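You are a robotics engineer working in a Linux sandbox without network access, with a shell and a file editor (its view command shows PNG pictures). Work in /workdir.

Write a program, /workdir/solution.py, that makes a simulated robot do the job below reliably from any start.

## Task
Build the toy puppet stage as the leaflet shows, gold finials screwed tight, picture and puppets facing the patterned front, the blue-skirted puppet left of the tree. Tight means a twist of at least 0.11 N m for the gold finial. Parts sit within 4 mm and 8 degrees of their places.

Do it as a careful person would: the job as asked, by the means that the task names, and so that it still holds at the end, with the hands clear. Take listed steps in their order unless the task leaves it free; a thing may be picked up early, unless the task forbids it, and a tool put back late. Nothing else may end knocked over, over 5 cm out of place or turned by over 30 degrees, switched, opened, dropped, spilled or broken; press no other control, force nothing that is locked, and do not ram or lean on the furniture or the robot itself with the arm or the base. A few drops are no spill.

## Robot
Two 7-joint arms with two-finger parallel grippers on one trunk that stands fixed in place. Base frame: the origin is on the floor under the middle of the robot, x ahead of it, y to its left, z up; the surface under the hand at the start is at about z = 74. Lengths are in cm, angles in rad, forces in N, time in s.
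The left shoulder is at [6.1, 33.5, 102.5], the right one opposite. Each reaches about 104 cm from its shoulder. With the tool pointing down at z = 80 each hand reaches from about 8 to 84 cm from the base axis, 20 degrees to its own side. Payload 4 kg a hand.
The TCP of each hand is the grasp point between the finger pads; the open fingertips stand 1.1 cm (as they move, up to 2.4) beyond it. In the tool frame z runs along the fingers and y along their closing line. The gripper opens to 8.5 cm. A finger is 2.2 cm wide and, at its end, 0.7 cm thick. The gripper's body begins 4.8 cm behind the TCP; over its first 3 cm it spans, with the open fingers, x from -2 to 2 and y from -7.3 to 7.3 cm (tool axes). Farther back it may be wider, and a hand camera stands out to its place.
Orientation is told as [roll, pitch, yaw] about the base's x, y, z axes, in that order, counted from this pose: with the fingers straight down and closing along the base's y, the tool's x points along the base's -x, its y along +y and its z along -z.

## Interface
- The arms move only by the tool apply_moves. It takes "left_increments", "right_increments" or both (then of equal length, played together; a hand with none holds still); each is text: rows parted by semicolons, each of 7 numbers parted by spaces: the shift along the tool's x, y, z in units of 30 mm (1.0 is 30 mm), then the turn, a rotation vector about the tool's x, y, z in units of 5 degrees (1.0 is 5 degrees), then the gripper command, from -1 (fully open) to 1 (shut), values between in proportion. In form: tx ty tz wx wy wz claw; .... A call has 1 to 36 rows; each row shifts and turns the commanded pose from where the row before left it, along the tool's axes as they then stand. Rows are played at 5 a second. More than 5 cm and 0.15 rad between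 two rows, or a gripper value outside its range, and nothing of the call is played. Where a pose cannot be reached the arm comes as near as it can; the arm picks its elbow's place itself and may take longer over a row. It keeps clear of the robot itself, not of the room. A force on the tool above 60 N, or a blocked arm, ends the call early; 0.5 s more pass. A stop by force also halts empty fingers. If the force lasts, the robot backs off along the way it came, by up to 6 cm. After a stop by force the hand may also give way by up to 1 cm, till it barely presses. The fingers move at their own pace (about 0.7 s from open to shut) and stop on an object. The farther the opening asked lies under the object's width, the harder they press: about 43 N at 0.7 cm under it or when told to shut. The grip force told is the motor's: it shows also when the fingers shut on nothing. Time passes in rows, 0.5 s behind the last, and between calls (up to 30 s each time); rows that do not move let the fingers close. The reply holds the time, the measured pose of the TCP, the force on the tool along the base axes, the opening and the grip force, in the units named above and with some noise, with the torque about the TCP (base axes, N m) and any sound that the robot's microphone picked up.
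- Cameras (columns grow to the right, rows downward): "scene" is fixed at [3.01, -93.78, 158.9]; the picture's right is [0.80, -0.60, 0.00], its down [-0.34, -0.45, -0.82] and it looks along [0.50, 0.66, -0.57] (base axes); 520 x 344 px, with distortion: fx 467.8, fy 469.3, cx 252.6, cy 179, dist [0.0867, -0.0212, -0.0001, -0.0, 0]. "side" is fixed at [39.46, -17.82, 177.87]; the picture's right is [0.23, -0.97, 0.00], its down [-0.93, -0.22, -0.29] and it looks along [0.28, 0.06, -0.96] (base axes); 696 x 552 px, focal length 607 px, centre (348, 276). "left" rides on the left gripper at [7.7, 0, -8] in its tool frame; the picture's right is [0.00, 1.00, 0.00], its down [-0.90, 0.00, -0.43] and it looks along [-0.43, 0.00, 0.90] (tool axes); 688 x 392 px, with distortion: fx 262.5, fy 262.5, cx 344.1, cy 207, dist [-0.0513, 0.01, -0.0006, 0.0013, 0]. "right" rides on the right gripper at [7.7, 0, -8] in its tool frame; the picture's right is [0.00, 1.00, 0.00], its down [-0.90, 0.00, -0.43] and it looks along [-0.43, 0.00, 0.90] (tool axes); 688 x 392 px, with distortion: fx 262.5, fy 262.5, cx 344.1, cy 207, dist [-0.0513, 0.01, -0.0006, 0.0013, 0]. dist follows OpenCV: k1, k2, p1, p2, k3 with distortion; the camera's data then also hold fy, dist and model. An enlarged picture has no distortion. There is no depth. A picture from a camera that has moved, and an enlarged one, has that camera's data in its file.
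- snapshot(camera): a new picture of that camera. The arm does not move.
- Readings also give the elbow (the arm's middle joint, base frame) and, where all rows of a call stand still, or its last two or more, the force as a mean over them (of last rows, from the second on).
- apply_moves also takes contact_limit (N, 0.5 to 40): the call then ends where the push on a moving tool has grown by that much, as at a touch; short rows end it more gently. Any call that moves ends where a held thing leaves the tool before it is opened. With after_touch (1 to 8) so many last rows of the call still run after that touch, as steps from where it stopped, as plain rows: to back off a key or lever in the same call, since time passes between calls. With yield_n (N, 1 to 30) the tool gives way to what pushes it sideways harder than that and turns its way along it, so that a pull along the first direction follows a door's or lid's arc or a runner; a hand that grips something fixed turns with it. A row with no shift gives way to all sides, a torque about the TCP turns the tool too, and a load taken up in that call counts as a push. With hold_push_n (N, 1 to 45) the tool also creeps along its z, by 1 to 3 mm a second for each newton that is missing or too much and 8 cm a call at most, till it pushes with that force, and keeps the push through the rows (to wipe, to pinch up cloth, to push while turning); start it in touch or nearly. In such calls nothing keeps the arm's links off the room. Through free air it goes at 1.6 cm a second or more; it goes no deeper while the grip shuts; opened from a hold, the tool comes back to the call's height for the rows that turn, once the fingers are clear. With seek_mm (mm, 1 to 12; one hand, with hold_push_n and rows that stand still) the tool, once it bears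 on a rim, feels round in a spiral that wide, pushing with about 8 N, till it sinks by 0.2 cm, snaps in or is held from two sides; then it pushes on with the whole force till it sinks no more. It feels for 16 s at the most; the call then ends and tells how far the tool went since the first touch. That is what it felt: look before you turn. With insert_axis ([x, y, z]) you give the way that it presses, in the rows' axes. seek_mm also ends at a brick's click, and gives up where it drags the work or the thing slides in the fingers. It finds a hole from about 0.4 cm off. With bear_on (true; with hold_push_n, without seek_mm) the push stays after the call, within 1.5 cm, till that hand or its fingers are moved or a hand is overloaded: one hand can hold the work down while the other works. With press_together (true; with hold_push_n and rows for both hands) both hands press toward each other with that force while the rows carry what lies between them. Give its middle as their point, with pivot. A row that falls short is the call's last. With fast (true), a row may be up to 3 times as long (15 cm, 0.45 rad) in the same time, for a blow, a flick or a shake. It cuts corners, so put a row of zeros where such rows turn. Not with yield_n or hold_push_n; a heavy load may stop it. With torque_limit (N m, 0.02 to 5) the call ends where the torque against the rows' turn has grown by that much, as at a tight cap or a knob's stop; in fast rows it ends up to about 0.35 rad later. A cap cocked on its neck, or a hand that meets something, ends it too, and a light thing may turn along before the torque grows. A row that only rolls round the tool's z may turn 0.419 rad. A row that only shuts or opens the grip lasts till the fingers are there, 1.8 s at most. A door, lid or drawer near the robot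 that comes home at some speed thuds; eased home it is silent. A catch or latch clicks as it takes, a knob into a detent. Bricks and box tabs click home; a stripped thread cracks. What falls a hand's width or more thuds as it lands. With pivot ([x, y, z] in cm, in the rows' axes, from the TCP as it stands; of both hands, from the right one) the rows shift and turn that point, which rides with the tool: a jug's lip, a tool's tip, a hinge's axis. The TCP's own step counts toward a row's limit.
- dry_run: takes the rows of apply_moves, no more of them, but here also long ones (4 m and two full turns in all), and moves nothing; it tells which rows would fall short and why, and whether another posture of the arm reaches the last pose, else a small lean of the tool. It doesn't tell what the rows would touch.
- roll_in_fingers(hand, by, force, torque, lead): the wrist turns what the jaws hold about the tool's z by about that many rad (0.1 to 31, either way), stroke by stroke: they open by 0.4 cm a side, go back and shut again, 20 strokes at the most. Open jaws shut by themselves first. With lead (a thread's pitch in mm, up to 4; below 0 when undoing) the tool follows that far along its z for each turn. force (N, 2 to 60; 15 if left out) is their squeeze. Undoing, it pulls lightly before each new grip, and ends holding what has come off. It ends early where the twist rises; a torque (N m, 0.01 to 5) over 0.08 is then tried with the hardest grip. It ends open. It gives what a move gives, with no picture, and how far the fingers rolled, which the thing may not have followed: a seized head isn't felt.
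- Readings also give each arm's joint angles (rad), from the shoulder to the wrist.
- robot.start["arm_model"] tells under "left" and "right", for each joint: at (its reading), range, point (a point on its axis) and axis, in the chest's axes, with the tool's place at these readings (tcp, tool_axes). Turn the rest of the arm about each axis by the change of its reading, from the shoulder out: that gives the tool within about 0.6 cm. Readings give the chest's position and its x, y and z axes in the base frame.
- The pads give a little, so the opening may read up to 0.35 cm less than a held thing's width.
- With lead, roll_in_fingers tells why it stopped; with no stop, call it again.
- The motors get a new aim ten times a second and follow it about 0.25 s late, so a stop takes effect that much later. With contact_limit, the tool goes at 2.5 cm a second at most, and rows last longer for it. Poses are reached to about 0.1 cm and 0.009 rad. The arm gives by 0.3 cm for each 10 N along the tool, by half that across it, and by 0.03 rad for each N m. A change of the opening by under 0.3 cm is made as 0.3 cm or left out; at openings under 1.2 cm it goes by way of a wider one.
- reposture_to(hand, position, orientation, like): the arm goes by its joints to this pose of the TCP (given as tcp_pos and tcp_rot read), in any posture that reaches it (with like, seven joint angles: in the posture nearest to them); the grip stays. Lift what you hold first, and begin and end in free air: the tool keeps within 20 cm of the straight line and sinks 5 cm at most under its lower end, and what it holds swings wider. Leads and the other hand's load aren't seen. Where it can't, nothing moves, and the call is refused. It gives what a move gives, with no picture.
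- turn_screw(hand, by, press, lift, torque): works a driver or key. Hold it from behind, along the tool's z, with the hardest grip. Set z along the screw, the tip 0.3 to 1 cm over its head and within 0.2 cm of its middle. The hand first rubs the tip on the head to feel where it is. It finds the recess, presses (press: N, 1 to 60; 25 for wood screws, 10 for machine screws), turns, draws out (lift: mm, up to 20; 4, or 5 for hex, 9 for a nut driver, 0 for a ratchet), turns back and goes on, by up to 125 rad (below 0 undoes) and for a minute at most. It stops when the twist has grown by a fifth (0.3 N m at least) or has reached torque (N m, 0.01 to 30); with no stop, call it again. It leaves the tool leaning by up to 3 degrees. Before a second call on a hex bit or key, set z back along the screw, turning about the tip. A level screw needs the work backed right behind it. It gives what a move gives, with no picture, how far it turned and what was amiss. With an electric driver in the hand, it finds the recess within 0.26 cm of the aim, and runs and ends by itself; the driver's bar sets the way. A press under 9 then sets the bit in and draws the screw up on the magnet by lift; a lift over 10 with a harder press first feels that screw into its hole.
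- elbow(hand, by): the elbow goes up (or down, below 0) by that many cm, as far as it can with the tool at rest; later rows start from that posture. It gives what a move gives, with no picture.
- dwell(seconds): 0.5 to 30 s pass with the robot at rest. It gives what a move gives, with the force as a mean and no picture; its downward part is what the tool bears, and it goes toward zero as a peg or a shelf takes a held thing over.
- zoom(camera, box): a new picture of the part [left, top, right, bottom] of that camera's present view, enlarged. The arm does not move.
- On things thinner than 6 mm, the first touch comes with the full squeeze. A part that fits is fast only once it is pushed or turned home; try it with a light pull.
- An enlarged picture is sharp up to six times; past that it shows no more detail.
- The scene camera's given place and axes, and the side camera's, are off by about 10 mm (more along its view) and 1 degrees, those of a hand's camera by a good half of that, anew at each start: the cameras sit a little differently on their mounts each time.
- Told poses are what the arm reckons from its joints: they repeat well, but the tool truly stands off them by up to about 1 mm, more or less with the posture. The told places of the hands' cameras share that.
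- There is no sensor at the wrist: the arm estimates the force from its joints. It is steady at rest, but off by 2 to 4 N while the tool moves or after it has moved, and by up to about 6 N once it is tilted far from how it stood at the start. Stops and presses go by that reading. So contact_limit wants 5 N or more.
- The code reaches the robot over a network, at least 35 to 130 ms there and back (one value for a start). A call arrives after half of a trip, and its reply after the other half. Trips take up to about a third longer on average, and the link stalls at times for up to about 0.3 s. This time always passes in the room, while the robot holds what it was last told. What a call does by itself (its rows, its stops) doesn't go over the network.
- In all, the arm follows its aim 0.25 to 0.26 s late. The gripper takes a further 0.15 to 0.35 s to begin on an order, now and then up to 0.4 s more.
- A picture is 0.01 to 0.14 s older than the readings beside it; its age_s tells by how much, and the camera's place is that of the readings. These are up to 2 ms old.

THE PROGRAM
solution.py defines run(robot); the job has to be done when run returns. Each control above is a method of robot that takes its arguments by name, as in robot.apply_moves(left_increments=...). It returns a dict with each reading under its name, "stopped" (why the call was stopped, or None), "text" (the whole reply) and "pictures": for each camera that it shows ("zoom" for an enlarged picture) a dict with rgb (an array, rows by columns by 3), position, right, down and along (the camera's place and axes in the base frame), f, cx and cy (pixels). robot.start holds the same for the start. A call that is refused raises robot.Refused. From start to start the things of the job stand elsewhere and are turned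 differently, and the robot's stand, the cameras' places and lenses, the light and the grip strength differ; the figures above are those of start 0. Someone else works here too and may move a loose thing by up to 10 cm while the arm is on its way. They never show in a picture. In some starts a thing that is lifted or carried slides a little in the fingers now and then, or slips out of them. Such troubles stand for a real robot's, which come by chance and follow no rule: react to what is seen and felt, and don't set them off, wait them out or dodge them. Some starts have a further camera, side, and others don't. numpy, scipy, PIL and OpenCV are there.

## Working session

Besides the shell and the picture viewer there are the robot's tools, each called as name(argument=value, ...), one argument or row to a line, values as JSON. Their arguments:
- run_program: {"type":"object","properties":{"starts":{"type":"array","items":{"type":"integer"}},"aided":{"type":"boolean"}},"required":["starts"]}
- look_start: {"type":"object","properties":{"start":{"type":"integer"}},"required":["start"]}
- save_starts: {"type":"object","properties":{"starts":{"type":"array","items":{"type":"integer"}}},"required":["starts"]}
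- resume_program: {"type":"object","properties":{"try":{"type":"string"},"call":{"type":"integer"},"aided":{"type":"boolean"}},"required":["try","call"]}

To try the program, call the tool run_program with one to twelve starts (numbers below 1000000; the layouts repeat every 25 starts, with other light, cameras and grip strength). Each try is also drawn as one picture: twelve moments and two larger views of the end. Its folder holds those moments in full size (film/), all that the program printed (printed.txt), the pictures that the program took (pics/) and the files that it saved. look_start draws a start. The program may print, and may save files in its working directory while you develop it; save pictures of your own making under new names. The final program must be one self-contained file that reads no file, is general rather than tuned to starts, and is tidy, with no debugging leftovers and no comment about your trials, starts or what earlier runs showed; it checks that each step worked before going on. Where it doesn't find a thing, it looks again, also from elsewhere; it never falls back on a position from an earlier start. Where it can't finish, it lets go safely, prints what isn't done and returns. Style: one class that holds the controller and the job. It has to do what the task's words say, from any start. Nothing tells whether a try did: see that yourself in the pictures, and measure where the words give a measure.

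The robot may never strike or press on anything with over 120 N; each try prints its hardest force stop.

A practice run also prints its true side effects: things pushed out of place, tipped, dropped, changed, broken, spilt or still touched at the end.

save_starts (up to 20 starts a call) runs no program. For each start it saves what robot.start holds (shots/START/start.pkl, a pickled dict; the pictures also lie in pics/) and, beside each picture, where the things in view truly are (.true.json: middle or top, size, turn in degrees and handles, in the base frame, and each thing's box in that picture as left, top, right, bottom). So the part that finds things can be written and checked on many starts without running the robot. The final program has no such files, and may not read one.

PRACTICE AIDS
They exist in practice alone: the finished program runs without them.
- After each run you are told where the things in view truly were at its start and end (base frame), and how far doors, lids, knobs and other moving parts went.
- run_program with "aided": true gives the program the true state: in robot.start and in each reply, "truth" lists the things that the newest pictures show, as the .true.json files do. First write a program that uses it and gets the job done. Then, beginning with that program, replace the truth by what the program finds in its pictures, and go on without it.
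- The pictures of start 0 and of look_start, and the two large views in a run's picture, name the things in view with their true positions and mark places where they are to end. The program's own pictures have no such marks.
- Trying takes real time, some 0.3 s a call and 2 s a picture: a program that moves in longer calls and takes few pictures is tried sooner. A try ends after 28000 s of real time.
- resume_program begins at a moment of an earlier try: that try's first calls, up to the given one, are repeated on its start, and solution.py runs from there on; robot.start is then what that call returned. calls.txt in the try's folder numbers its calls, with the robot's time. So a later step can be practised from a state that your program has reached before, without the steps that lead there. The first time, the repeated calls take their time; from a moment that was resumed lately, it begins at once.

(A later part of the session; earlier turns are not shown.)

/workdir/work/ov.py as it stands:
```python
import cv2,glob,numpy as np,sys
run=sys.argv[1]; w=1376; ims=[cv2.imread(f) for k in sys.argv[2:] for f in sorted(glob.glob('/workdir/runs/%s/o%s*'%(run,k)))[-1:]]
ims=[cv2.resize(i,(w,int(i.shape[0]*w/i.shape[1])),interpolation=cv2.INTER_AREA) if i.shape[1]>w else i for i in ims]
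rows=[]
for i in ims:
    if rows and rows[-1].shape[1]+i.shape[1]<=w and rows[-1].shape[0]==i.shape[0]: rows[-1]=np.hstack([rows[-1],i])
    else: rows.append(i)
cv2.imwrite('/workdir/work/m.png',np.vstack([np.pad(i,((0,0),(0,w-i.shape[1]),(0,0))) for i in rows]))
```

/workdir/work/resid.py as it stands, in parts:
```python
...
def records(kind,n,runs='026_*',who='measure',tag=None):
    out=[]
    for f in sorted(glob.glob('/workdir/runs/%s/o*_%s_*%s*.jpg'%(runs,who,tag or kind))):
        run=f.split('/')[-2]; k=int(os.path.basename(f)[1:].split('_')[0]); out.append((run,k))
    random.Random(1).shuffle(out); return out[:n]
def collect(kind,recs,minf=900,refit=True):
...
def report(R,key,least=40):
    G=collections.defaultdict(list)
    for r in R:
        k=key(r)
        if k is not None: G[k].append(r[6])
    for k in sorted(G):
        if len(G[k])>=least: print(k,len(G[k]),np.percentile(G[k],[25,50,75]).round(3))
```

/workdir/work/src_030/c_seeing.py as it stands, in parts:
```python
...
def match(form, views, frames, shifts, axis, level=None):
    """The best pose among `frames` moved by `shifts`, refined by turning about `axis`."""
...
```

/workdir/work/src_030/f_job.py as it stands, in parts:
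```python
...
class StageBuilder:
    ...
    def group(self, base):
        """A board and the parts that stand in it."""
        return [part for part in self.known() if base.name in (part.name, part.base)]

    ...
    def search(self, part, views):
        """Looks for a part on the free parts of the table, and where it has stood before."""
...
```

```bash
cd /workdir/runs; for s in 10 11 13 14 15 16 17 18; do echo "== $s"; python - <<E
import re
L=open('030_start$s/log.txt').read().split('\n'); cur=None; out=[]; 
for l in L:
    m=re.match(r'\s*(\d+)\s+([\d.]+)\s+(.*)',l)
    if not m: continue
    t=m.group(3)
    if t.startswith('install'): out.append([t[8:].replace('right ','r').replace('left ','l'),0,0,0,float(m.group(2))])
    elif out and t.startswith('measure'): out[-1][1]+=1
    elif out and t.startswith('watch'): out[-1][2]+=1
    elif out and t.startswith('> ') and 'touch' in t: out[-1][3]+=1
print(' | '.join('%s m%d w%d t%d'%tuple(o[:4]) for o in out[:12]))
E
done; grep -E "flutes|stroke" 030_start13/log.txt | grep -v "fit/" | cut -c1-150 | sed -n '1,200p' | awk 'NR<6 || /angle (8|16|24) / || /turned -?[0-9]?[0-9] /'
```

```text
== 10
rpost m4 w0 t0 | lpost m4 w3 t0 | backdrop m8 w3 t0 | gable m6 w5 t0 | rfinial m4 w2 t1 | lfinial m10 w6 t3 | rtrestle m4 w2 t0 | ltrestle m6 w4 t1 | trunk m0 w0 t0 | trunk m0 w0 t0 | trunk m0 w0 t0 | trunk m0 w0 t0
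== 11
rpost m4 w0 t0 | lpost m4 w3 t0 | backdrop m8 w5 t1 | gable m6 w4 t0 | rfinial m4 w1 t1 | lfinial m4 w4 t0 | rtrestle m4 w4 t1 | ltrestle m4 w3 t0 | trunk m8 w7 t0 | tree m4 w1 t0 | blue puppet m14 w8 t2 | red puppet m4 w2 t0
== 13
rpost m4 w0 t0 | lpost m4 w3 t0 | backdrop m8 w4 t0 | gable m6 w3 t0 | rfinial m4 w2 t0 | lfinial m6 w4 t1 | rtrestle m4 w2 t0 | ltrestle m4 w2 t0 | trunk m8 w7 t0 | tree m4 w1 t0 | blue puppet m6 w4 t0 | red puppet m4 w2 t0
== 14
rpost m4 w0 t0 | lpost m4 w3 t0 | backdrop m8 w2 t1 | gable m14 w8 t0 | rfinial m4 w1 t0 | lfinial m4 w4 t1 | rtrestle m4 w3 t0 | ltrestle m4 w2 t0 | trunk m0 w0 t0 | trunk m0 w0 t0 | trunk m0 w0 t0 | trunk m0 w0 t0
== 15
rpost m4 w0 t0 | lpost m4 w3 t0 | backdrop m6 w2 t0 | gable m6 w5 t0 | rfinial m4 w1 t1 | lfinial m6 w4 t2 | rtrestle m4 w3 t0 | ltrestle m4 w3 t0 | trunk m0 w0 t0 | trunk m0 w0 t0 | trunk m0 w0 t0 | trunk m0 w0 t0
== 16
rpost m4 w0 t0 | lpost m4 w3 t0 | backdrop m8 w2 t0 | gable m6 w4 t0 | rfinial m4 w1 t1 | lfinial m10 w6 t2 | rtrestle m4 w3 t0 | ltrestle m4 w3 t1 | trunk m0 w0 t0 | trunk m0 w0 t0 | trunk m0 w0 t0 | trunk m0 w0 t0
== 17
rpost m4 w0 t0 | lpost m4 w3 t0 | backdrop m6 w5 t0 | gable m6 w4 t0 | rfinial m4 w1 t1 | lfinial m4 w3 t0 | rtrestle m4 w2 t0 | ltrestle m4 w2 t0 | trunk m0 w0 t0 | trunk m0 w0 t0 | trunk m0 w0 t0 | trunk m0 w0 t0
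== 18
rpost m4 w1 t0 | lpost m4 w3 t0 | backdrop m10 w3 t0 | gable m0 w0 t0 | gable m0 w0 t0 | gable m0 w0 t0 | gable m0 w0 t0 | gable m0 w0 t0
331  363.8    choose_stroke right finial right n 31 z [ 0.  0. -1.]
341  374.3    flutes right right finial turned -2160 TRUE z 94.9 yaw -27.0
346  391.6    stroke right right finial sq 0.40 angle 241 force [-0.3, 0.9, 0.4]
347  391.6    flutes right right finial turned -1919 phase -11.3 coh 0.78 TRUE z 94.9 yaw 92.0
351  409.2    stroke right right finial sq 0.40 angle 241 force [0.4, -0.3, -0.4]
393  528.4    flutes right right finial turned -5 phase 15.0 coh 0.79 TRUE z 94.4 yaw -18.0
397  534.0    stroke right right finial sq 0.40 angle 24 force [0.4, -0.5, 0.6]
398  534.0    flutes right right finial turned 17 phase -11.8 coh 0.75 TRUE z 94.4 yaw -41.0
402  539.5    stroke right right finial sq 0.40 angle 24 force [-0.4, -0.8, 0.7]
403  539.5    flutes right right finial turned 41 phase 12.7 coh 0.84 TRUE z 94.4 yaw -55.0
407  545.1    stroke right right finial sq 0.40 angle 24 force [0.4, -0.5, -0.7]
408  545.1    flutes right right finial turned 54 phase 10.8 coh 0.87 TRUE z 94.4 yaw -65.0
413  550.6    stroke right right finial sq 0.75 angle 8 force [0.6, 1.1, 0.1]
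595  860.4    flutes left left finial turned -6 phase 12.2 coh 0.94 TRUE z 94.4 yaw -44.0
601  867.9    stroke left left finial sq 0.40 angle 24 force [-0.7, 2.0, -2.1]
602  867.9    flutes left left finial turned 18 phase -12.6 coh 0.94 TRUE z 94.4 yaw -68.0
606  873.4    stroke left left finial sq 0.40 angle 24 force [0.0, 1.8, -1.3]
607  873.4    flutes left left finial turned 41 phase 17.2 coh 0.95 TRUE z 94.4 yaw -85.0
612  879.7    stroke left left finial sq 0.40 angle 24 force [-1.4, 3.2, -1.5]
613  879.7    flutes left left finial turned 58 phase 1.1 coh 0.98 TRUE z 94.4 yaw -86.0
617  884.5    stroke left left finial sq 0.75 angle 8 force [-0.8, 2.8, -2.1]
```

```bash
cd /workdir/work; cat > tight.py <<'E'
import re,sys,glob
for d in sorted(glob.glob('/workdir/runs/%s_start*'%sys.argv[1])):
    L=open(d+'/log.txt').read().split('\n'); out=[]
    for name in('right finial','left finial'):
        ys=[(int(m.group(1)),float(m.group(2)),float(m.group(3))) for l in L if 'flutes' in l and name in l for m in [re.search(r'turned (-?\d+).*TRUE z ([\d.]+) yaw (-?[\d.]+)',l)] if m]
        if ys: out.append('%s set %.0f: '%(name[0],ys[0][2])+' '.join('%d/%.0f'%(t,(y-ys[0][2]+180)%360-180) for t,z,y in ys if t>-30)+' z%.1f'%ys[-1][1])
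    print(d[-7:],' | '.join(out))
E
python tight.py 030; cd ../runs; sed -n '/install blue/,/install red/p' 030_start11/log.txt | grep -E "measure (right|left)|touch|trial|TRUTH|set_jaws|choose" | cut -c1-210
```

```text
start10 r set -79: -1/8 21/-16 47/-25 z94.4 | l set -54: -7/8 16/-13 38/-30 54/-31 z94.5
start11 r set -79: -7/22 17/-1 43/-23 66/-31 z94.4 | l set -108: -7/5 16/-14 34/-21 z94.5
start13 r set -27: -5/9 17/-14 41/-28 54/-38 z94.4 | l set -51: -6/7 18/-17 41/-34 58/-35 z94.4
start14 r set -53: -7/10 15/-13 39/-19 z94.4 | l set -97: -7/8 17/-13 38/-28 53/-30 z94.5
start15 r set -99: -3/7 19/-16 43/-36 63/-39 z94.4 | l set -45: -5/-1 19/-21 40/-36 54/-36 z94.4
start16 r set -132: 0/-1 25/-24 47/-28 z94.4 | l set -118: -7/6 18/-13 37/-19 z94.5
start17 r set -167: -2/7 25/-17 45/-26 z94.4 | l set -103: -5/5 19/-18 43/-30 z94.5
start18 
825 1188.6    choose_grip blue puppet right cost 0.0 at [0.  0.  7.8] z [ 0.  0. -1.] x [-1.  0.  0.]
835 1206.0    set_jaws right 0.00 -> 1.96 [2.4, 1.7, 1.3]
848 1239.4    trial/follow_slide blue puppet 1.01 fit 0.60 at [ 0.3   0.09 -0.05] [ 0. -1.  0.]
848 1239.4    trial/follow_slide blue puppet 1.00 fit 0.60 at [ 0.31  0.09 -0.06] [ 0. -1.  0.]
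848 1239.4   measure right blue puppet tips-mouths [[0.47, 0.08, 3.01]] part [-3.33  5.9   9.5 ] [ 0.1 -0.5 -0.3] force [0.2, 2.6, -0.2]
857 1252.8     trial/follow_slide blue puppet 0.94 fit 0.57 at [-0.03 -0.02 -0.06] [0. 0. 0.]
857 1252.8     trial/follow_slide blue puppet 0.94 fit 0.58 at [-0.03 -0.01 -0.06] [0. 0. 0.]
857 1252.8    measure right blue puppet tips-mouths [[-0.02, 0.01, 0.41]] part [-3.76  5.82  6.91] [-0.   0.5 -0.3] force [0.0, 1.2, 2.1]
859 1258.1      > apply_moves stopped in row 8 (right hand): touch [] ('right', [0.1, 0.6, 2.7])
862 1258.1     trial/follow_slide blue puppet 0.97 fit 0.55 at [-0.13 -0.11 -0.09] [0. 1. 0.]
862 1258.1     trial/follow_slide blue puppet 0.94 fit 0.55 at [-0.14 -0.1  -0.09] [0. 1. 0.]
862 1258.1    measure right blue puppet tips-mouths [[-0.04, 0.04, 0.02]] part [-3.76  5.88  6.51] [ 0.1  1.  -0. ] force [0.1, 0.6, 2.7]
870 1269.2     trial/follow_slide blue puppet 0.94 fit 0.57 at [-0.01 -0.07 -0.09] [ 0. -0.  0.]
870 1269.2     trial/follow_slide blue puppet 0.94 fit 0.57 at [-0.01 -0.07 -0.09] [ 0. -0.  0.]
870 1269.2    measure right blue puppet tips-mouths [[-0.02, -0.05, 0.38]] part [-3.77  5.77  6.88] [-0.2  0.2  0. ] force [1.4, 3.4, 1.5]
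881 1280.5     trial/follow_slide blue puppet 0.93 fit 0.56 at [-0.08  0.01 -0.01] [ 0. -0.  0.]
881 1280.5     trial/follow_slide blue puppet 0.97 fit 0.56 at [-0.08  0.01 -0.  ] [ 0. -0.  0.]
881 1280.5    measure right blue puppet tips-mouths [[0.06, -0.01, -0.08]] part [-3.71  5.84  6.42] [-0.1  0.2 -0. ] force [0.1, 2.3, 6.8]
889 1291.4     trial/follow_slide blue puppet 0.98 fit 0.58 at [-0.05 -0.05  0.03] [0. 0. 0.]
889 1291.4     trial/follow_slide blue puppet 0.98 fit 0.58 at [-0.06 -0.05  0.04] [0. 0. 0.]
889 1291.4    measure right blue puppet tips-mouths [[-0.12, -0.08, 0.44]] part [-3.85  5.74  6.93] [-0.2  0.6  0. ] force [0.0, 2.0, 1.1]
894 1296.4     trial/follow_slide blue puppet 0.96 fit 0.55 at [-0.13 -0.12 -0.09] [ 0.  1. -0.]
894 1296.4     trial/follow_slide blue puppet 0.97 fit 0.56 at [-0.14 -0.12 -0.09] [ 0.  0. -0.]
894 1296.4    measure right blue puppet tips-mouths [[0.09, 0.02, 0.02]] part [-3.62  5.86  6.5 ] [-0.1  0.9 -0. ] force [0.1, -1.6, 6.1]
902 1307.7     trial/follow_slide blue puppet 0.96 fit 0.57 at [ 0.02 -0.07 -0.1 ] [ 0. -0.  0.]
902 1307.7     trial/follow_slide blue puppet 0.96 fit 0.57 at [ 0.01 -0.06 -0.09] [ 0. -0.  0.]
902 1307.7    measure right blue puppet tips-mouths [[-0.02, 0.05, 0.27]] part [-3.77  5.86  6.76] [0.4 0.1 0. ] force [0.2, 1.5, 0.6]
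909 1315.0     trial/follow_slide blue puppet 0.98 fit 0.57 at [-0.11  0.   -0.01] [-0. -0.  0.]
909 1315.0     trial/follow_slide blue puppet 0.98 fit 0.57 at [-0.11 -0.   -0.02] [-0. -0.  0.]
909 1315.0    measure right blue puppet tips-mouths [[-0.05, 0.05, -0.08]] part [-3.82  5.88  6.42] [0.4 0.1 0.1] force [-0.2, 0.9, 6.1]
917 1325.9     trial/follow_slide blue puppet 0.94 fit 0.56 at [-0.04 -0.02  0.03] [0. 0. 0.]
917 1325.9     trial/follow_slide blue puppet 0.94 fit 0.56 at [-0.04 -0.02  0.03] [ 0. -0.  0.]
917 1325.9    measure right blue puppet tips-mouths [[-0.07, -0.0, 0.46]] part [-3.79  5.81  6.95] [0.  0.7 0.2] force [2.3, 1.4, 0.0]
920 1332.2      > apply_moves stopped in row 8 (right hand): touch [] ('right', [2.8, 1.0, 0.9])
923 1332.2     trial/follow_slide blue puppet 0.98 fit 0.56 at [-0.12 -0.13 -0.12] [0. 0. 0.]
923 1332.2     trial/follow_slide blue puppet 0.99 fit 0.57 at [-0.13 -0.13 -0.12] [0. 0. 0.]
923 1332.2    measure right blue puppet tips-mouths [[0.0, 0.06, 0.02]] part [-3.71  5.9   6.5 ] [-0.1  0.9 -0. ] force [2.8, 1.0, 0.9]
931 1343.2     trial/follow_slide blue puppet 0.95 fit 0.56 at [ 0.03 -0.05 -0.05] [ 0. -0.  0.]
931 1343.2     trial/follow_slide blue puppet 0.95 fit 0.56 at [ 0.03 -0.05 -0.05] [ 0. -0.  0.]
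931 1343.2    measure right blue puppet tips-mouths [[-0.0, 0.03, 0.34]] part [-3.74  5.84  6.84] [0.2 0.4 0.2] force [0.7, -0.2, -0.6]
937 1349.0     trial/follow_slide blue puppet 0.92 fit 0.56 at [-0.07  0.02  0.03] [-0. -0.  0.]
937 1349.0     trial/follow_slide blue puppet 0.95 fit 0.56 at [-0.07  0.01  0.02] [-0. -0.  0.]
937 1349.0    measure right blue puppet tips-mouths [[0.11, -0.19, -0.49]] part [-3.67  5.66  6.03] [-0.2 -0.3  0.1] force [0.8, 2.0, 0.5]
942 1353.3     trial/follow_slide blue puppet 0.90 fit 0.56 at [-0.08 -0.02  0.  ] [-0. -0.  0.]
942 1353.3     trial/follow_slide blue puppet 0.92 fit 0.56 at [-0.08 -0.02  0.01] [-0. -0.  0.]
942 1353.3    measure right blue puppet tips-mouths [[-0.01, -0.1, -1.88]] part [-3.78  5.77  4.67] [0.2 0.3 0.1] force [0.5, -0.9, 4.1]
943 1355.9    set_jaws right 3.25 -> 3.19 [1.1, 1.4, 2.1]
945 1358.9    TRUTH blue-skirted little puppet [64.9, -4.7, 84.6] -99.0 0
```

```bash
cd /workdir/runs; sed -n '/install left finial/,/screw left/p' 030_start10/log.txt | grep -E "measure (right|left)|touch|fit/measure left fin|TRUTH|set_jaws|choose|watch" | cut -c1-210; echo; sed -n '/install gable/,/install right fin/p' 030_start14/log.txt | grep -E "measure (right|left)|touch|TRUTH|set_jaws|choose|watch" | cut -c1-230
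```

```text
425  626.0    choose_grip left finial left cost 4.2 at [-0.9  0.   3. ] z [ 0.5   0.   -0.87] x [ 0.9 -0.   0.5]
435  655.3    set_jaws left 0.00 -> 2.52 [0.2, 3.4, -0.4]
439  665.9    watch right True az -73 el 29 d 30
443  673.2    watch right True az 164 el 14 d 30
445  673.2    fit/measure left finial: fit 0.77 seen 31 moved [ 0.09 -0.18  0.12] [1.4 1.8 0. ] err [ 0.14 -0.12 -0.05] yaw -74 tilt 3/0
445  673.2    fit/measure left post: fit 0.68 seen 30 moved [0.02 0.02 0.  ] [-0.4  0.4 -0.4] err [ 0.09 -0.08 -0.06] yaw 0 tilt 1/0
445  673.2   measure left left finial tips-mouths [[0.06, -0.16, 2.92]] part [ 4.36 12.45 20.72] [  0.6   2.5 -29.7] force [0.4, 3.2, 1.3]
453  686.9     watch right True az -73 el 29 d 30
455  686.9     fit/measure left finial: fit 0.76 seen 31 moved [-0.06  0.08 -0.01] [0.4 0.5 0. ] err [ 0.04  0.   -0.02] yaw -74 tilt 1/2
455  686.9     fit/measure left post: fit 0.65 seen 40 moved [-0.03  0.05  0.03] [-0.2  0.7 -0.4] err [ 0.   -0.07 -0.04] yaw -0 tilt 1/0
455  686.9    measure left left finial tips-mouths [[-0.01, 0.14, 0.32]] part [ 4.34 12.73 18.12] [  0.1   0.7 -30.1] force [0.9, 3.7, -0.3]
463  697.0      > apply_moves stopped in row 7 (left hand): touch [] ('left', [0.1, 3.7, 2.7])
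466  697.0     fit/measure left finial: fit 0.72 seen 20 moved [ 0.02 -0.01  0.01] [0.  0.1 0. ] err [ 0.07 -0.03 -0.04] yaw -75 tilt 0/3
466  697.0     fit/measure left post: fit 0.73 seen 17 moved [ 0.04  0.04 -0.02] [-0.2  0.1  0.1] err [ 0.04 -0.03 -0.16] yaw -0 tilt 1/0
466  697.0    measure left left finial tips-mouths [[0.03, -0.17, 0.13]] part [ 4.39 12.48 17.92] [ -0.1   0.  -29.6] force [0.1, 3.7, 2.7]
473  707.4     watch right True az 164 el 13 d 30
475  707.4     fit/measure left finial: fit 0.77 seen 31 moved [-0.04 -0.06  0.05] [0.1 0.  0. ] err [ 0.06 -0.05  0.01] yaw -74 tilt 0/3
475  707.4     fit/measure left post: fit 0.65 seen 40 moved [ 0.03 -0.02  0.05] [-0.3  0.6 -0.2] err [ 0.   -0.1  -0.02] yaw -0 tilt 1/0
475  707.4    measure left left finial tips-mouths [[0.04, 0.11, 0.43]] part [ 4.38 12.72 18.23] [ -0.    0.2 -30.1] force [-0.7, 4.8, 1.4]
480  715.2      > apply_moves stopped in row 8 (left hand): touch [] ('left', [0.5, 3.3, 1.3])
483  715.2     fit/measure left finial: fit 0.76 seen 17 moved [-0.04  0.01 -0.02] [-0.1 -0.2  0. ] err [-0.07 -0.05  0.01] yaw -74 tilt 0/3
483  715.2     fit/measure left post: fit 0.55 seen 22 moved [-0.04 -0.01  0.03] [ 0.3  0.2 -0.3] err [-0.04 -0.1  -0.09] yaw -0 tilt 1/0
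483  715.2    measure left left finial tips-mouths [[0.04, -0.04, 0.1]] part [ 4.44 12.49 17.91] [ -0.2  -0.5 -30.1] force [0.5, 3.3, 1.3]
489  724.5     watch right True az -73 el 29 d 30
491  724.5     fit/measure left finial: fit 0.77 seen 31 moved [ 0.06 -0.04 -0.01] [0.1 0.  0. ] err [ 0.09 -0.13  0.05] yaw -75 tilt 0/3
491  724.5     fit/measure left post: fit 0.66 seen 40 moved [ 0.09 -0.04  0.06] [-0.2  0.6 -0.3] err [-0.01 -0.13 -0.11] yaw -0 tilt 1/0
491  724.5    measure left left finial tips-mouths [[0.09, -0.02, 0.36]] part [ 4.43 12.57 18.16] [ -0.    0.3 -30.1] force [1.3, 3.0, 0.6]
494  729.9      > apply_moves stopped in row 8 (left hand): touch [] ('left', [1.4, 4.0, 1.7])
497  729.9     fit/measure left finial: fit 0.71 seen 20 moved [0.03 0.02 0.01] [0.1 0.1 0. ] err [ 0.08 -0.13 -0.  ] yaw -74 tilt 0/3
497  729.9     fit/measure left post: fit 0.75 seen 17 moved [ 0.04  0.03 -0.03] [-0.3  0.1  0.1] err [ 0.03 -0.1  -0.13] yaw -0 tilt 1/0
497  729.9    measure left left finial tips-mouths [[0.14, -0.09, 0.13]] part [ 4.5  12.57 17.92] [  0.1  -0.  -30. ] force [1.4, 4.0, 1.7]
503  738.8     watch right True az 164 el 13 d 30
505  738.8     fit/measure left finial: fit 0.77 seen 31 moved [-0.01 -0.   -0.01] [0.1 0.1 0. ] err [ 0.06 -0.12 -0.02] yaw -75 tilt 0/3
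505  738.8     fit/measure left post: fit 0.67 seen 40 moved [0.03 0.03 0.04] [-0.3  0.6 -0.2] err [-0.   -0.11 -0.02] yaw -0 tilt 1/0
505  738.8    measure left left finial tips-mouths [[0.06, 0.05, 0.4]] part [ 4.39 12.67 18.21] [  0.1   0.1 -30.1] force [1.7, 4.3, 0.6]
511  744.2     fit/measure left finial: fit 0.74 seen 16 moved [-0.04  0.01  0.05] [-0.3 -0.3 -0. ] err [-0.01 -0.05  0.01] yaw -75 tilt 0/3
511  744.2     fit/measure left post: fit 0.54 seen 22 moved [-0.02 -0.02  0.03] [ 0.6  0.  -0.1] err [-0.02 -0.14 -0.1 ] yaw -0 tilt 1/0
511  744.2    measure left left finial tips-mouths [[-0.1, 0.11, -0.49]] part [ 4.25 12.57 17.32] [  0.   -0.3 -30. ] force [0.5, 4.4, 1.2]
516  747.9     fit/measure left finial: fit 0.74 seen 16 moved [ 0.01 -0.01 -0.02] [0.3 0.4 0. ] err [ 0.04 -0.07  0.08] yaw -75 tilt 0/1
516  747.9     fit/measure left post: fit 0.57 seen 22 moved [ 0.03 -0.04  0.02] [ 0.5  0.2 -0.4] err [ 0.01 -0.08 -0.08] yaw -1 tilt 1/1
516  747.9    measure left left finial tips-mouths [[-0.04, 0.15, -0.64]] part [ 4.39 12.47 17.17] [ -0.    0.3 -30. ] force [0.7, 5.1, 4.7]
517  750.4    set_jaws left 3.90 -> 3.92 [0.7, 3.4, 1.1]
519  753.0    TRUTH gold finial [73.5, 0.7, 94.9] -54.0 0

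217  246.3    choose_grip gable right cost 1.9 at [ 0.  -0.3  4.6] z [ 0.    0.34 -0.94] x [-0.   0.9  0.3]
227  262.4    set_jaws right 0.00 -> 1.41 [0.7, 1.2, 2.0]
231  269.9    watch left True az 135 el 43 d 30
234  273.4    watch left True az -165 el 29 d 29
236  273.4    fit/measure right post: fit 0.70 seen 27 moved [ 0.03 -0.03 -0.03] [ 0.  0. -0.] err [0.09 0.11 0.03] yaw -0 tilt 0/0
236  273.4    fit/measure left post: fit 0.75 seen 82 moved [ 0.1  -0.   -0.08] [-0.5  0.2  0.1] err [ 0.02  0.12 -0.01] yaw 0 tilt 1/0
236  273.4   measure right gable tips-mouths [[-0.04, -0.19, 2.87], [0.06, -0.06, 2.97]] part [ 4.23 -0.1  20.72] [-0.2  0.1  0.2] force [0.7, -0.1, 0.9]
243  282.9     watch left True az 120 el 15 d 30
246  282.9     fit/measure right post: fit 0.72 seen 36 moved [ 0.05 -0.16 -0.08] [0.4 0.1 0.4] err [ 0.12 -0.05 -0.01] yaw 0 tilt 0/0
246  282.9     fit/measure left post: fit 0.74 seen 56 moved [ 0.03 -0.01 -0.08] [-0.7  0.3  0.2] err [ 0.03  0.08 -0.01] yaw -0 tilt 1/0
246  282.9    measure right gable tips-mouths [[-0.06, -0.02, 0.38], [-0.0, 0.35, 1.33]] part [ 4.25  0.23 18.65] [-2.2  0.2  0.2] force [0.3, 1.2, 0.1]
254  289.0     fit/measure right post: fit 0.71 seen 37 moved [0.01 0.03 0.  ] [ 0.1 -0.1  0.3] err [ 0.13 -0.01 -0.01] yaw 0 tilt 1/0
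254  289.0     fit/measure left post: fit 0.64 seen 25 moved [ 0.01  0.01 -0.  ] [0.3 0.1 0. ] err [ 0.04  0.09 -0.01] yaw 0 tilt 1/0
254  289.0    measure right gable tips-mouths [[-0.06, 0.01, -0.42], [0.02, 0.33, 0.54]] part [ 4.28  0.18 17.86] [-2.2  0.2  0.1] force [0.4, 0.6, 1.6]
261  296.2     watch left True az 135 el 29 d 39
265  300.0     watch left True az 179 el 15 d 30
268  300.0     fit/measure right post: fit 0.69 seen 109 moved [-0.    0.08 -0.11] [ 0.8  0.1 -0.1] err [ 0.09  0.14 -0.04] yaw -0 tilt 1/0
268  300.0     fit/measure left post: fit 0.74 seen 90 moved [ 0.01  0.15 -0.05] [-0.1  0.2  0.3] err [-0.1   0.29 -0.08] yaw 1 tilt 0/0
268  300.0    measure right gable tips-mouths [[0.03, -0.18, -0.65], [-0.11, 0.07, 0.34]] part [ 4.25 -0.1  17.65] [-2.3  0.4 -0.3] force [0.9, 1.8, 1.1]
278  308.7     fit/measure right post: fit 0.62 seen 58 moved [-0.08 -0.03 -0.01] [-0.1 -0.1 -0.3] err [ 0.01  0.21 -0.05] yaw -1 tilt 1/0
278  308.7     fit/measure left post: fit 0.75 seen 32 moved [ 0.01 -0.09  0.  ] [ 0.1  0.2 -0.2] err [-0.09  0.31 -0.08] yaw 1 tilt 0/1
278  308.7    measure right gable tips-mouths [[0.09, -0.12, -1.74], [0.11, 0.11, 0.06]] part [ 4.41 -0.01 16.96] [-4.1  0.3 -0.2] force [0.0, 2.8, 4.5]
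286  317.2     watch left True az 135 el 42 d 29
288  317.2     fit/measure right post: fit 0.66 seen 95 moved [-0.04 -0.12 -0.09] [ 1.  -0.2 -0.2] err [-0.06  0.21 -0.13] yaw -1 tilt 1/1
288  317.2     fit/measure left post: fit 0.74 seen 54 moved [-0.06 -0.09  0.03] [ 0.5 -0.1  0.1] err [-0.12  0.21 -0.  ] yaw -0 tilt 1/1
288  317.2    measure right gable tips-mouths [[0.13, -0.09, -0.68], [0.04, 0.05, 0.42]] part [ 4.29 -0.14 17.7 ] [-2.6  0.1 -0.2] force [0.3, 5.0, -0.7]
296  323.4     fit/measure right post: fit 0.70 seen 35 moved [-0.02 -0.2  -0.01] [ 1.1 -0.2 -0.1] err [-0.08  0.21 -0.14] yaw -1 tilt 2/2
296  323.4     fit/measure left post: fit 0.67 seen 19 moved [ 0.   -0.14  0.01] [ 0.7 -0.1 -0.1] err [-0.11  0.17  0.01] yaw -0 tilt 1/1
296  323.4    measure right gable tips-mouths [[0.07, -0.01, -1.69], [0.02, 0.29, 0.02]] part [ 4.26 -0.24 16.98] [-4.  -0.  -0.1] force [1.2, 4.3, 3.4]
299  326.8     TRUTH grooved stage post [69.6, -24.5, 84.5] 81.0 3
299  326.8     TRUTH painted backdrop [71.6, -12.0, 84.1] -99.0 1
303  331.8     watch left True az 179 el 15 d 29
306  331.8     fit/measure right post: fit 0.64 seen 96 moved [-0.   -0.39 -0.13] [ 2.8 -0.1  0.3] err [ 0.03  0.18 -0.17] yaw -0 tilt 3/3
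306  331.8     fit/measure left post: fit 0.68 seen 53 moved [-0.17 -0.25  0.23] [ 1.6 -0.8 -0. ] err [-0.16  0.09  0.09] yaw -0 tilt 2/2
306  331.8    measure right gable tips-mouths [[0.22, -0.03, -0.93], [-0.15, 0.3, 0.46]] part [ 4.21 -0.27 17.55] [-3.2 -0.5 -0.1] force [0.5, 2.8, 0.5]
309  336.4     TRUTH grooved stage post [73.5, 0.1, 84.5] -99.0 3
312  336.4     fit/measure right post: fit 0.61 seen 56 moved [-0.03 -0.09 -0.02] [ 0.6 -0.1  0. ] err [ 0.    0.2  -0.18] yaw -0 tilt 3/4
312  336.4     fit/measure left post: fit 0.67 seen 31 moved [-0.22 -0.28 -0.04] [ 1.8 -1.7 -0.1] err [-0.28  0.11  0.15] yaw -1 tilt 4/3
312  336.4    measure right gable tips-mouths [[0.43, 0.33, -1.87], [0.06, 0.25, 0.08]] part [ 4.2  -0.5  16.86] [-4.6 -0.1  1. ] force [1.1, 3.6, 5.5]
315  339.8     TRUTH painted backdrop [71.3, -12.2, 84.5] -99.0 4
320  345.7     watch left True az 120 el 28 d 29
322  345.7     fit/measure right post: fit 0.69 seen 99 moved [-0.17 -0.36 -0.14] [ 3.5 -1.2 -0.1] err [ 0.01  0.16 -0.18] yaw -1 tilt 4/4
322  345.7     fit/measure left post: fit 0.66 seen 33 moved [-0.27 -0.2   0.16] [ 2.  -2.2 -0.3] err [ 0.05  0.37 -0.07] yaw -1 tilt 3/4
322  345.7    measure right gable tips-mouths [[-0.18, -0.42, -0.79], [0.59, 0.02, 0.49]] part [ 4.22 -0.85 17.65] [-3.   0.6  2.8] force [2.0, 3.0, 0.8]
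328  350.1     fit/measure right post: fit 0.68 seen 33 moved [ 0.05 -0.03 -0.01] [ 0.1 -0.1  0.1] err [ 0.06  0.13 -0.19] yaw -1 tilt 4/4
328  350.1     fit/measure left post: fit 0.60 seen 4 moved [ 0.03 -0.17  0.01] [ 1.  -0.4 -0.1] err [0.08 0.2  0.04] yaw -1 tilt 4/4
328  350.1    measure right gable tips-mouths [[-0.04, -0.05, -1.85], [-0.14, 0.06, -0.63]] part [ 3.89 -0.81 16.55] [-2.9  0.6  1. ] force [0.5, 3.3, 2.5]
335  355.4     fit/measure right post: fit 0.69 seen 30 moved [ 0.08  0.05 -0.02] [-0.7  0.3  0.2] err [ 0.04  0.28 -0.2 ] yaw -0 tilt 3/4
335  355.4     fit/measure left post: fit 0.58 seen 6 moved [ 0.09 -0.03  0.04] [-0.3  0.4 -0.1] err [0.07 0.07 0.18] yaw -1 tilt 3/3
335  355.4    measure right gable tips-mouths [[-0.06, 0.1, -2.31], [0.06, 0.06, -2.74]] part [ 4.09 -0.5  15.27] [ 0.9 -0.   1.5] force [1.5, 4.9, 8.8]
340  359.3     fit/measure right post: fit 0.72 seen 29 moved [ 0.07 -0.01 -0.02] [-0.  -0.   0.3] err [ 0.11  0.17 -0.22] yaw -0 tilt 3/3
340  359.3     fit/measure left post: fit 0.58 seen 4 moved [0.06 0.01 0.03] [-0.2  0.4  0.1] err [0.03 0.08 0.21] yaw -1 tilt 3/3
340  359.3    measure right gable tips-mouths [[-0.08, 0.09, -2.47], [0.03, 0.08, -2.72]] part [ 4.12 -0.41 15.2 ] [0.5 0.1 1.3] force [1.7, 6.3, 12.1]
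345  362.7     fit/measure right post: fit 0.72 seen 29 moved [ 0.04  0.03 -0.01] [-0.1 -0.1  0.3] err [ 0.04  0.21 -0.23] yaw 0 tilt 3/3
345  362.7     fit/measure left post: fit 0.63 seen 4 moved [0.02 0.05 0.01] [-0.2  0.3  0.2] err [0.05 0.13 0.22] yaw -1 tilt 3/3
345  362.7    measure right gable tips-mouths [[-0.08, 0.06, -2.61], [-0.0, 0.09, -2.72]] part [ 4.12 -0.36 15.14] [0.2 0.6 0.9] force [2.7, 8.2, 18.6]
346  365.4    set_jaws right 2.70 -> 2.66 [1.3, 1.8, 2.2]
348  368.2    TRUTH carved gable [71.6, -11.7, 94.1] -99.0 0
```

```bash
cd /workdir/work; cat resid.py; grep -h "truly, at the end" -r ../runs/026_start[15]/*.txt 2>/dev/null | head -3; ls ../runs/026_start1 | grep -v -E "^[oc][0-9]"; grep -h "TRUTH.*\(puppet\|tree\|trunk\)" ../runs/026_start[15]/log.txt ../runs/030_start1[13]/log.txt ../runs/02[0-5]_start*/log.txt | cut -c1-110 | tail -40
```

```text
"""per-edge residuals of a kind's model over saved fits"""
import os; os.environ['OMP_NUM_THREADS']=os.environ['OPENBLAS_NUM_THREADS']='1'
from off import *
import collections,random
def records(kind,n,runs='026_*',who='measure',tag=None):
    out=[]
    for f in sorted(glob.glob('/workdir/runs/%s/o*_%s_*%s*.jpg'%(runs,who,tag or kind))):
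        run=f.split('/')[-2]; k=int(os.path.basename(f)[1:].split('_')[0]); out.append((run,k))
    random.Random(1).shuffle(out); return out[:n]
def collect(kind,recs,minf=900,refit=True):
    rows=[]
    for run,k in recs:
        try: r=loadfit(run,k,True)
        except Exception as e: continue
        for p in r.parts:
            if p.kind!=kind or not any(p in g for g,_,_ in r.F): continue
            for v in r.V:
                if v.f<minf or not in_view(p,v): continue
                q=Record(**vars(p)); others=[o for o in r.parts if o is not p]; w=Record(**vars(v))
                if refit:
                    fit([([q],pose(place(q.pose,q.form.middle),q.pose[:3,:3]),(.15,.15,.15,.004,.004,.01))],[w],others+[q],(.2,.12))
                    if q.seen<4 or q.fit<.4: continue
                e=outline(q,w,others+[q])
                if not len(e.points): continue
                find_edges(w,e,.2); ok=e.strength[:,0]>.3
                L=place(inv(q.pose),e.points); N=e.normal@q.pose[:3,:3]
                rows.append(np.c_[L,N,e.offset[:,0],e.colour,e.length][ok])
    return np.vstack(rows)
def report(R,key,least=40):
    G=collections.defaultdict(list)
    for r in R:
        k=key(r)
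        if k is not None: G[k].append(r[6])
    for k in sorted(G):
        if len(G[k])>=least: print(k,len(G[k]),np.percentile(G[k],[25,50,75]).round(3))
calls.txt
film
film.png
log.txt
pics
printed.txt
solution.py
views
934 1246.0    TRUTH green banana trunk [63.8, -10.5, 79.7] -99.0 0
979 1291.2    TRUTH leaf-shaped tree [63.8, -10.4, 84.9] -100.0 0
1026 1359.2    TRUTH blue-skirted little puppet [64.8, -4.8, 84.6] -99.0 0
1068 1404.2    TRUTH red-faced little puppet [62.8, -16.1, 84.6] -101.0 0
834 1121.3    TRUTH green banana trunk [63.9, -10.4, 79.7] -100.0 0
889 1164.5    TRUTH leaf-shaped tree [63.9, -10.3, 84.9] -100.0 0
935 1223.9    TRUTH blue-skirted little puppet [64.9, -4.8, 84.6] -100.0 0
978 1272.0    TRUTH red-faced little puppet [63.0, -16.1, 84.6] -101.0 0
775 1135.6    TRUTH green banana trunk [63.9, -10.3, 79.7] -100.0 0
822 1188.6    TRUTH leaf-shaped tree [63.9, -10.2, 84.9] -99.0 0
945 1358.9    TRUTH blue-skirted little puppet [64.9, -4.7, 84.6] -99.0 0
994 1434.9    TRUTH red-faced little puppet [62.9, -16.0, 84.6] -99.0 0
787 1089.2    TRUTH green banana trunk [63.9, -10.4, 79.7] -99.0 0
831 1137.1    TRUTH leaf-shaped tree [63.8, -10.4, 84.9] -100.0 0
890 1222.2    TRUTH blue-skirted little puppet [64.9, -4.8, 84.6] -99.0 0
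932 1269.6    TRUTH red-faced little puppet [62.9, -15.9, 84.6] -104.0 0
```

```bash
cd /workdir/work; cat > t2.py <<'E'
from resid import *
recs=[(r,k) for r,k in records('trunk',400,'0[23][60]_*','spot','trunk')]+records('trunk',400,'0[23][60]_*','*','t[r][ue][ne]')
recs=sorted(set(recs)); print(len(recs))
R=collect('trunk',recs[:70],500)
def key(r):
    x,y,z=r[:3]; n=r[3:6]
    if abs(z-1.4)<.02 and abs(x)<.4:
        k=round(y/5.75)
        if abs(y-k*5.75)<.4:
            a=int(round(np.arctan2(y-k*5.75,x)/(np.pi/2)))%4; return ('hole',k,['+x','+y','-x','-y'][a])
    if abs(abs(y)-8.45)<.02 and abs(n[1])>.7: return ('body end',int(np.sign(y)))
    if abs(abs(y)-9.9)<.08 and abs(n[1])>.7: return ('tip end',int(np.sign(y)))
report(R,key,8)
E
python t2.py
```

```text
93
('body end', -1) 1914 [-0.023 -0.009 -0.   ]
('body end', 1) 2030 [-0.028 -0.013 -0.002]
('hole', -1, '+x') 406 [0.029 0.055 0.103]
('hole', -1, '+y') 390 [-0.087 -0.056 -0.017]
('hole', -1, '-x') 432 [-0.017  0.006  0.061]
('hole', -1, '-y') 361 [0.096 0.135 0.156]
('hole', 0, '+x') 224 [0.007 0.036 0.057]
('hole', 0, '+y') 260 [0.002 0.014 0.051]
('hole', 0, '-x') 291 [-0.02   0.005  0.028]
('hole', 0, '-y') 236 [0.011 0.042 0.06 ]
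('hole', 1, '+x') 481 [0.019 0.043 0.086]
('hole', 1, '+y') 435 [0.069 0.134 0.163]
('hole', 1, '-x') 573 [-0.02   0.014  0.049]
('hole', 1, '-y') 533 [-0.085 -0.03   0.012]
('tip end', -1) 900 [0.006 0.014 0.02 ]
('tip end', 1) 1420 [-0.003  0.007  0.017]
```

```bash
cd /workdir/work; cat > t2.py <<'E'
from resid import *
side=lambda n:['+x','+y','-x','-y'][int(round(np.arctan2(n[1],n[0])/(np.pi/2)))%4]
print('floor'); recs=records('floor',60,'030_*','*','post')+records('floor',40,'030_*','*','trestle')+records('floor',16,'030_*','*','floor')
R=collect('floor',recs,400)
def key(r):
    x,y,z=r[:3]
    for nm,at in(('post',POST_AT),('trestle',TRESTLE_AT)):
        d=np.array([x-at[0],abs(y)-at[1]])
        if abs(z)<.02 and abs(d).max()<1.15:
            h=(.65,.65) if nm=='post' else (1.05,.55); e=np.abs(np.abs(d)-h); a=e.argmin()
            return (nm,int(np.sign(y)),'+-'[int(d[a]<0)]+('x','|y|')[a])
    if abs(abs(x)-7)<.02 and abs(y)<14.5: return('edge x',int(np.sign(x)),round(z,1))
    if abs(abs(y)-14.8)<.02 and abs(x)<6.8: return('edge y',int(np.sign(y)),round(z,1))
report(R,key,15)
print('gable'); R=collect('gable',records('gable',50,'030_*','*','gable'),500)
def key(r):
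    x,y,z=r[:3]
    if abs(z-1.6)<.02 and np.hypot(x,abs(y)-12.5)<.36: return('hole',int(np.sign(y)),side((x,abs(y)-12.5)))
    if abs(y)>13.55 and abs(r[4])>.8: return('end',int(np.sign(y)))
report(R,key,8)
E
python t2.py
```

```text
floor
('edge x', -1, np.float64(-2.4)) 4218 [-0.03  -0.015 -0.005]
('edge x', -1, np.float64(0.0)) 10900 [-0.004  0.005  0.022]
('edge x', 1, np.float64(-2.4)) 309 [-0.01  -0.004 -0.   ]
('edge x', 1, np.float64(0.0)) 5722 [-0.002  0.001  0.005]
('edge y', -1, np.float64(-2.4)) 1637 [-0.026 -0.019 -0.013]
('edge y', -1, np.float64(0.0)) 3640 [0.004 0.011 0.02 ]
('edge y', 1, np.float64(-2.4)) 182 [-0.041 -0.023 -0.003]
('edge y', 1, np.float64(0.0)) 5854 [-0.009 -0.003  0.002]
('post', -1, '+x') 94 [-0.009 -0.002  0.01 ]
('post', -1, '+|y|') 134 [0.011 0.02  0.037]
('post', -1, '-x') 151 [0.001 0.011 0.033]
('post', -1, '-|y|') 126 [-0.01   0.01   0.023]
('post', 1, '+x') 237 [-0.002  0.009  0.016]
('post', 1, '+|y|') 245 [-0.012 -0.008  0.   ]
('post', 1, '-x') 303 [0.004 0.016 0.029]
('post', 1, '-|y|') 363 [0.017 0.024 0.035]
('trestle', -1, '+x') 197 [0.006 0.027 0.045]
('trestle', -1, '+|y|') 542 [0.002 0.02  0.03 ]
('trestle', -1, '-x') 240 [0.002 0.024 0.037]
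('trestle', -1, '-|y|') 363 [0.005 0.015 0.027]
('trestle', 1, '+x') 451 [0.019 0.035 0.051]
('trestle', 1, '+|y|') 773 [0.004 0.012 0.028]
('trestle', 1, '-x') 495 [0.002 0.017 0.031]
('trestle', 1, '-|y|') 966 [0.006 0.016 0.035]
gable
('end', -1) 423 [-0.016 -0.007  0.001]
('end', 1) 483 [-0.013 -0.008 -0.003]
('hole', -1, '+x') 208 [0.018 0.05  0.088]
('hole', -1, '+y') 199 [-0.038  0.041  0.08 ]
('hole', -1, '-x') 277 [-0.037  0.005  0.075]
('hole', -1, '-y') 265 [0.037 0.081 0.117]
('hole', 1, '+x') 292 [0.001 0.072 0.139]
('hole', 1, '+y') 287 [-0.071 -0.028  0.075]
('hole', 1, '-x') 313 [-0.023  0.001  0.066]
('hole', 1, '-y') 315 [0.032 0.097 0.157]
```

```bash
cd /workdir/work; cat > t3.py <<'E'
from resid import *
side=lambda n:['+x','+y','-x','-y'][int(round(np.arctan2(n[1],n[0])/(np.pi/2)))%4]
for kind,tag in(('blue puppet','blue'),('red puppet','red'),('tree','tree')):
    print(kind); R=collect(kind,records(kind,30,'0[23][60]_*','measure',tag),700)
    def key(r):
        x,y,z=r[:3]
        if z<-.1 and z>-1.55: return('pin',side(r[3:6]))
        if z<=-1.6 and r[5]<-.8: return('pin end',)
        if abs(z)<.02 and r[5]<-.7: return('bottom',)
        if .2<z<2.7 and kind!='tree': return('skirt',side(r[3:6]),int(z>1.4))
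        if kind=='tree' and z>0.1: return('rim',side(r[3:6]),int(z/2.7))
    report(R,key,15)
E
python t3.py
```

```text
blue puppet
('bottom',) 1404 [-0.159 -0.114 -0.055]
('pin', '+x') 239 [-0.01  -0.005  0.001]
('pin', '+y') 313 [0.004 0.008 0.012]
('pin', '-x') 120 [-0.01  -0.001  0.004]
('pin', '-y') 258 [-0.021 -0.015 -0.009]
('pin end',) 128 [-0.04  -0.013  0.048]
('skirt', '+x', 0) 255 [-0.169 -0.077  0.028]
('skirt', '+x', 1) 230 [-0.189 -0.17  -0.02 ]
('skirt', '+y', 0) 361 [-0.073  0.016  0.03 ]
('skirt', '+y', 1) 343 [-0.107 -0.034 -0.023]
('skirt', '-x', 0) 377 [-0.105 -0.018  0.042]
('skirt', '-x', 1) 242 [-0.155 -0.1   -0.007]
('skirt', '-y', 0) 375 [-0.023  0.01   0.024]
('skirt', '-y', 1) 370 [-0.138 -0.036 -0.021]
red puppet
('bottom',) 372 [-0.181 -0.104 -0.062]
('pin', '+x') 118 [-0.019 -0.01   0.005]
('pin', '+y') 71 [-0.009  0.009  0.031]
('pin', '-x') 112 [-0.015 -0.007  0.001]
('pin', '-y') 53 [-0.013 -0.006  0.028]
('pin end',) 46 [-0.013  0.02   0.049]
('skirt', '+x', 0) 63 [-0.116  0.002  0.07 ]
('skirt', '+x', 1) 74 [-0.163 -0.064 -0.009]
('skirt', '+y', 0) 171 [-0.147 -0.04   0.011]
('skirt', '+y', 1) 105 [-0.211 -0.164 -0.024]
('skirt', '-x', 0) 163 [-0.136 -0.043  0.038]
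('skirt', '-x', 1) 169 [-0.135 -0.054  0.004]
('skirt', '-y', 0) 166 [-0.093  0.     0.049]
('skirt', '-y', 1) 124 [-0.092 -0.032  0.032]
tree
('bottom',) 680 [-0.006  0.001  0.01 ]
('pin', '+y') 244 [-0.001  0.004  0.008]
('pin', '-y') 231 [-0.01  -0.002  0.002]
('pin end',) 54 [0.052 0.059 0.067]
('rim', '+x', 1) 344 [-0.001  0.001  0.024]
('rim', '+x', 2) 20 [-0.     0.002  0.004]
('rim', '+y', 0) 919 [-0.033 -0.008  0.004]
('rim', '+y', 1) 482 [-0.031 -0.011 -0.002]
('rim', '+y', 2) 204 [-0.038  0.018  0.035]
('rim', '-x', 0) 701 [0.002 0.009 0.015]
('rim', '-x', 1) 344 [-0.004 -0.002 -0.001]
('rim', '-x', 2) 19 [0.001 0.004 0.005]
('rim', '-y', 0) 1199 [-0.019 -0.006 -0.   ]
('rim', '-y', 1) 652 [-0.014 -0.007  0.014]
```

```bash
cd /workdir/work; cat > entries.py <<'E'
import re,sys,glob,collections,numpy as np
np.set_printoptions(precision=2,suppress=True,linewidth=200)
S=collections.defaultdict(list)
for d in sorted(sum([glob.glob('/workdir/runs/%s_start*'%r) for r in sys.argv[1:]],[])):
    prev=None
    for l in open(d+'/log.txt'):
        m=re.search(r'measure (left|right) (.*) tips-mouths (\[\[.*\]\]) part',l)
        if not m: continue
        t=np.array(eval(m.group(3))); name=m.group(2)
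        if prev and prev[0]==name:
            for k in range(len(t)):
                if .2<prev[1][k,2]<.62 and t[k,2]<prev[1][k,2]-.15 and (k==0 or prev[1][0,2]<0): S[name,k].append((t[k,2]<-.25,*t[k,:2]))
        prev=name,t
for k,v in S.items():
    v=np.array(v); ok=v[v[:,0]>0,1:]; print(k,'in %d/%d'%(len(ok),len(v)),'mean',ok.mean(0),'sd',ok.std(0),'missed',' '.join('(%.2f %.2f)'%tuple(r) for r in v[v[:,0]==0,1:][:8]))
E
python entries.py 030
```

```text
('right post', 0) in 8/8 mean [ 0.01 -0.  ] sd [0.03 0.02] missed 
('left post', 0) in 8/8 mean [0.02 0.04] sd [0.02 0.02] missed 
('backdrop', 0) in 8/12 mean [ 0.01 -0.06] sd [0.04 0.03] missed (0.11 0.08) (0.06 0.09) (-0.05 0.08) (-0.04 0.00)
('backdrop', 1) in 8/12 mean [ 0.03 -0.  ] sd [0.04 0.06] missed (0.02 -0.05) (-0.11 0.02) (0.10 -0.06) (-0.01 -0.02)
('gable', 0) in 7/7 mean [-0.04  0.02] sd [0.03 0.04] missed 
('gable', 1) in 7/13 mean [-0.02  0.03] sd [0.06 0.04] missed (0.01 0.08) (-0.11 0.07) (0.11 0.11) (0.02 0.29) (0.06 0.25) (-0.04 -0.02)
('right finial', 0) in 7/7 mean [-0.02 -0.03] sd [0.03 0.03] missed 
('left finial', 0) in 7/13 mean [-0.06  0.14] sd [0.08 0.03] missed (0.03 -0.17) (0.04 -0.04) (0.14 -0.09) (0.05 -0.02) (0.09 -0.06) (0.08 -0.02)
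('right trestle', 0) in 7/7 mean [0.01 0.01] sd [0.07 0.02] missed 
('left trestle', 0) in 7/8 mean [-0.02  0.04] sd [0.04 0.03] missed (0.02 0.03)
('trunk', 0) in 2/4 mean [ 0.01 -0.03] sd [0.01 0.  ] missed (0.01 0.08) (-0.02 0.12)
('trunk', 1) in 2/2 mean [ 0.01 -0.01] sd [0.01 0.01] missed 
('tree', 0) in 2/2 mean [ 0.02 -0.04] sd [0.03 0.01] missed 
('blue puppet', 0) in 2/8 mean [ 0.06 -0.15] sd [0.06 0.04] missed (-0.04 0.04) (0.06 -0.01) (0.09 0.02) (-0.05 0.05) (0.00 0.06) (-0.02 -0.01)
('red puppet', 0) in 2/2 mean [0.03 0.06] sd [0.03 0.03] missed 
```

```bash
cd /workdir/work; python ov.py 030_start10 475 483; python - <<'E'
import cv2; print(cv2.imread('/workdir/work/m.png').shape)
E
```

```text
(1296, 1376, 3)
```

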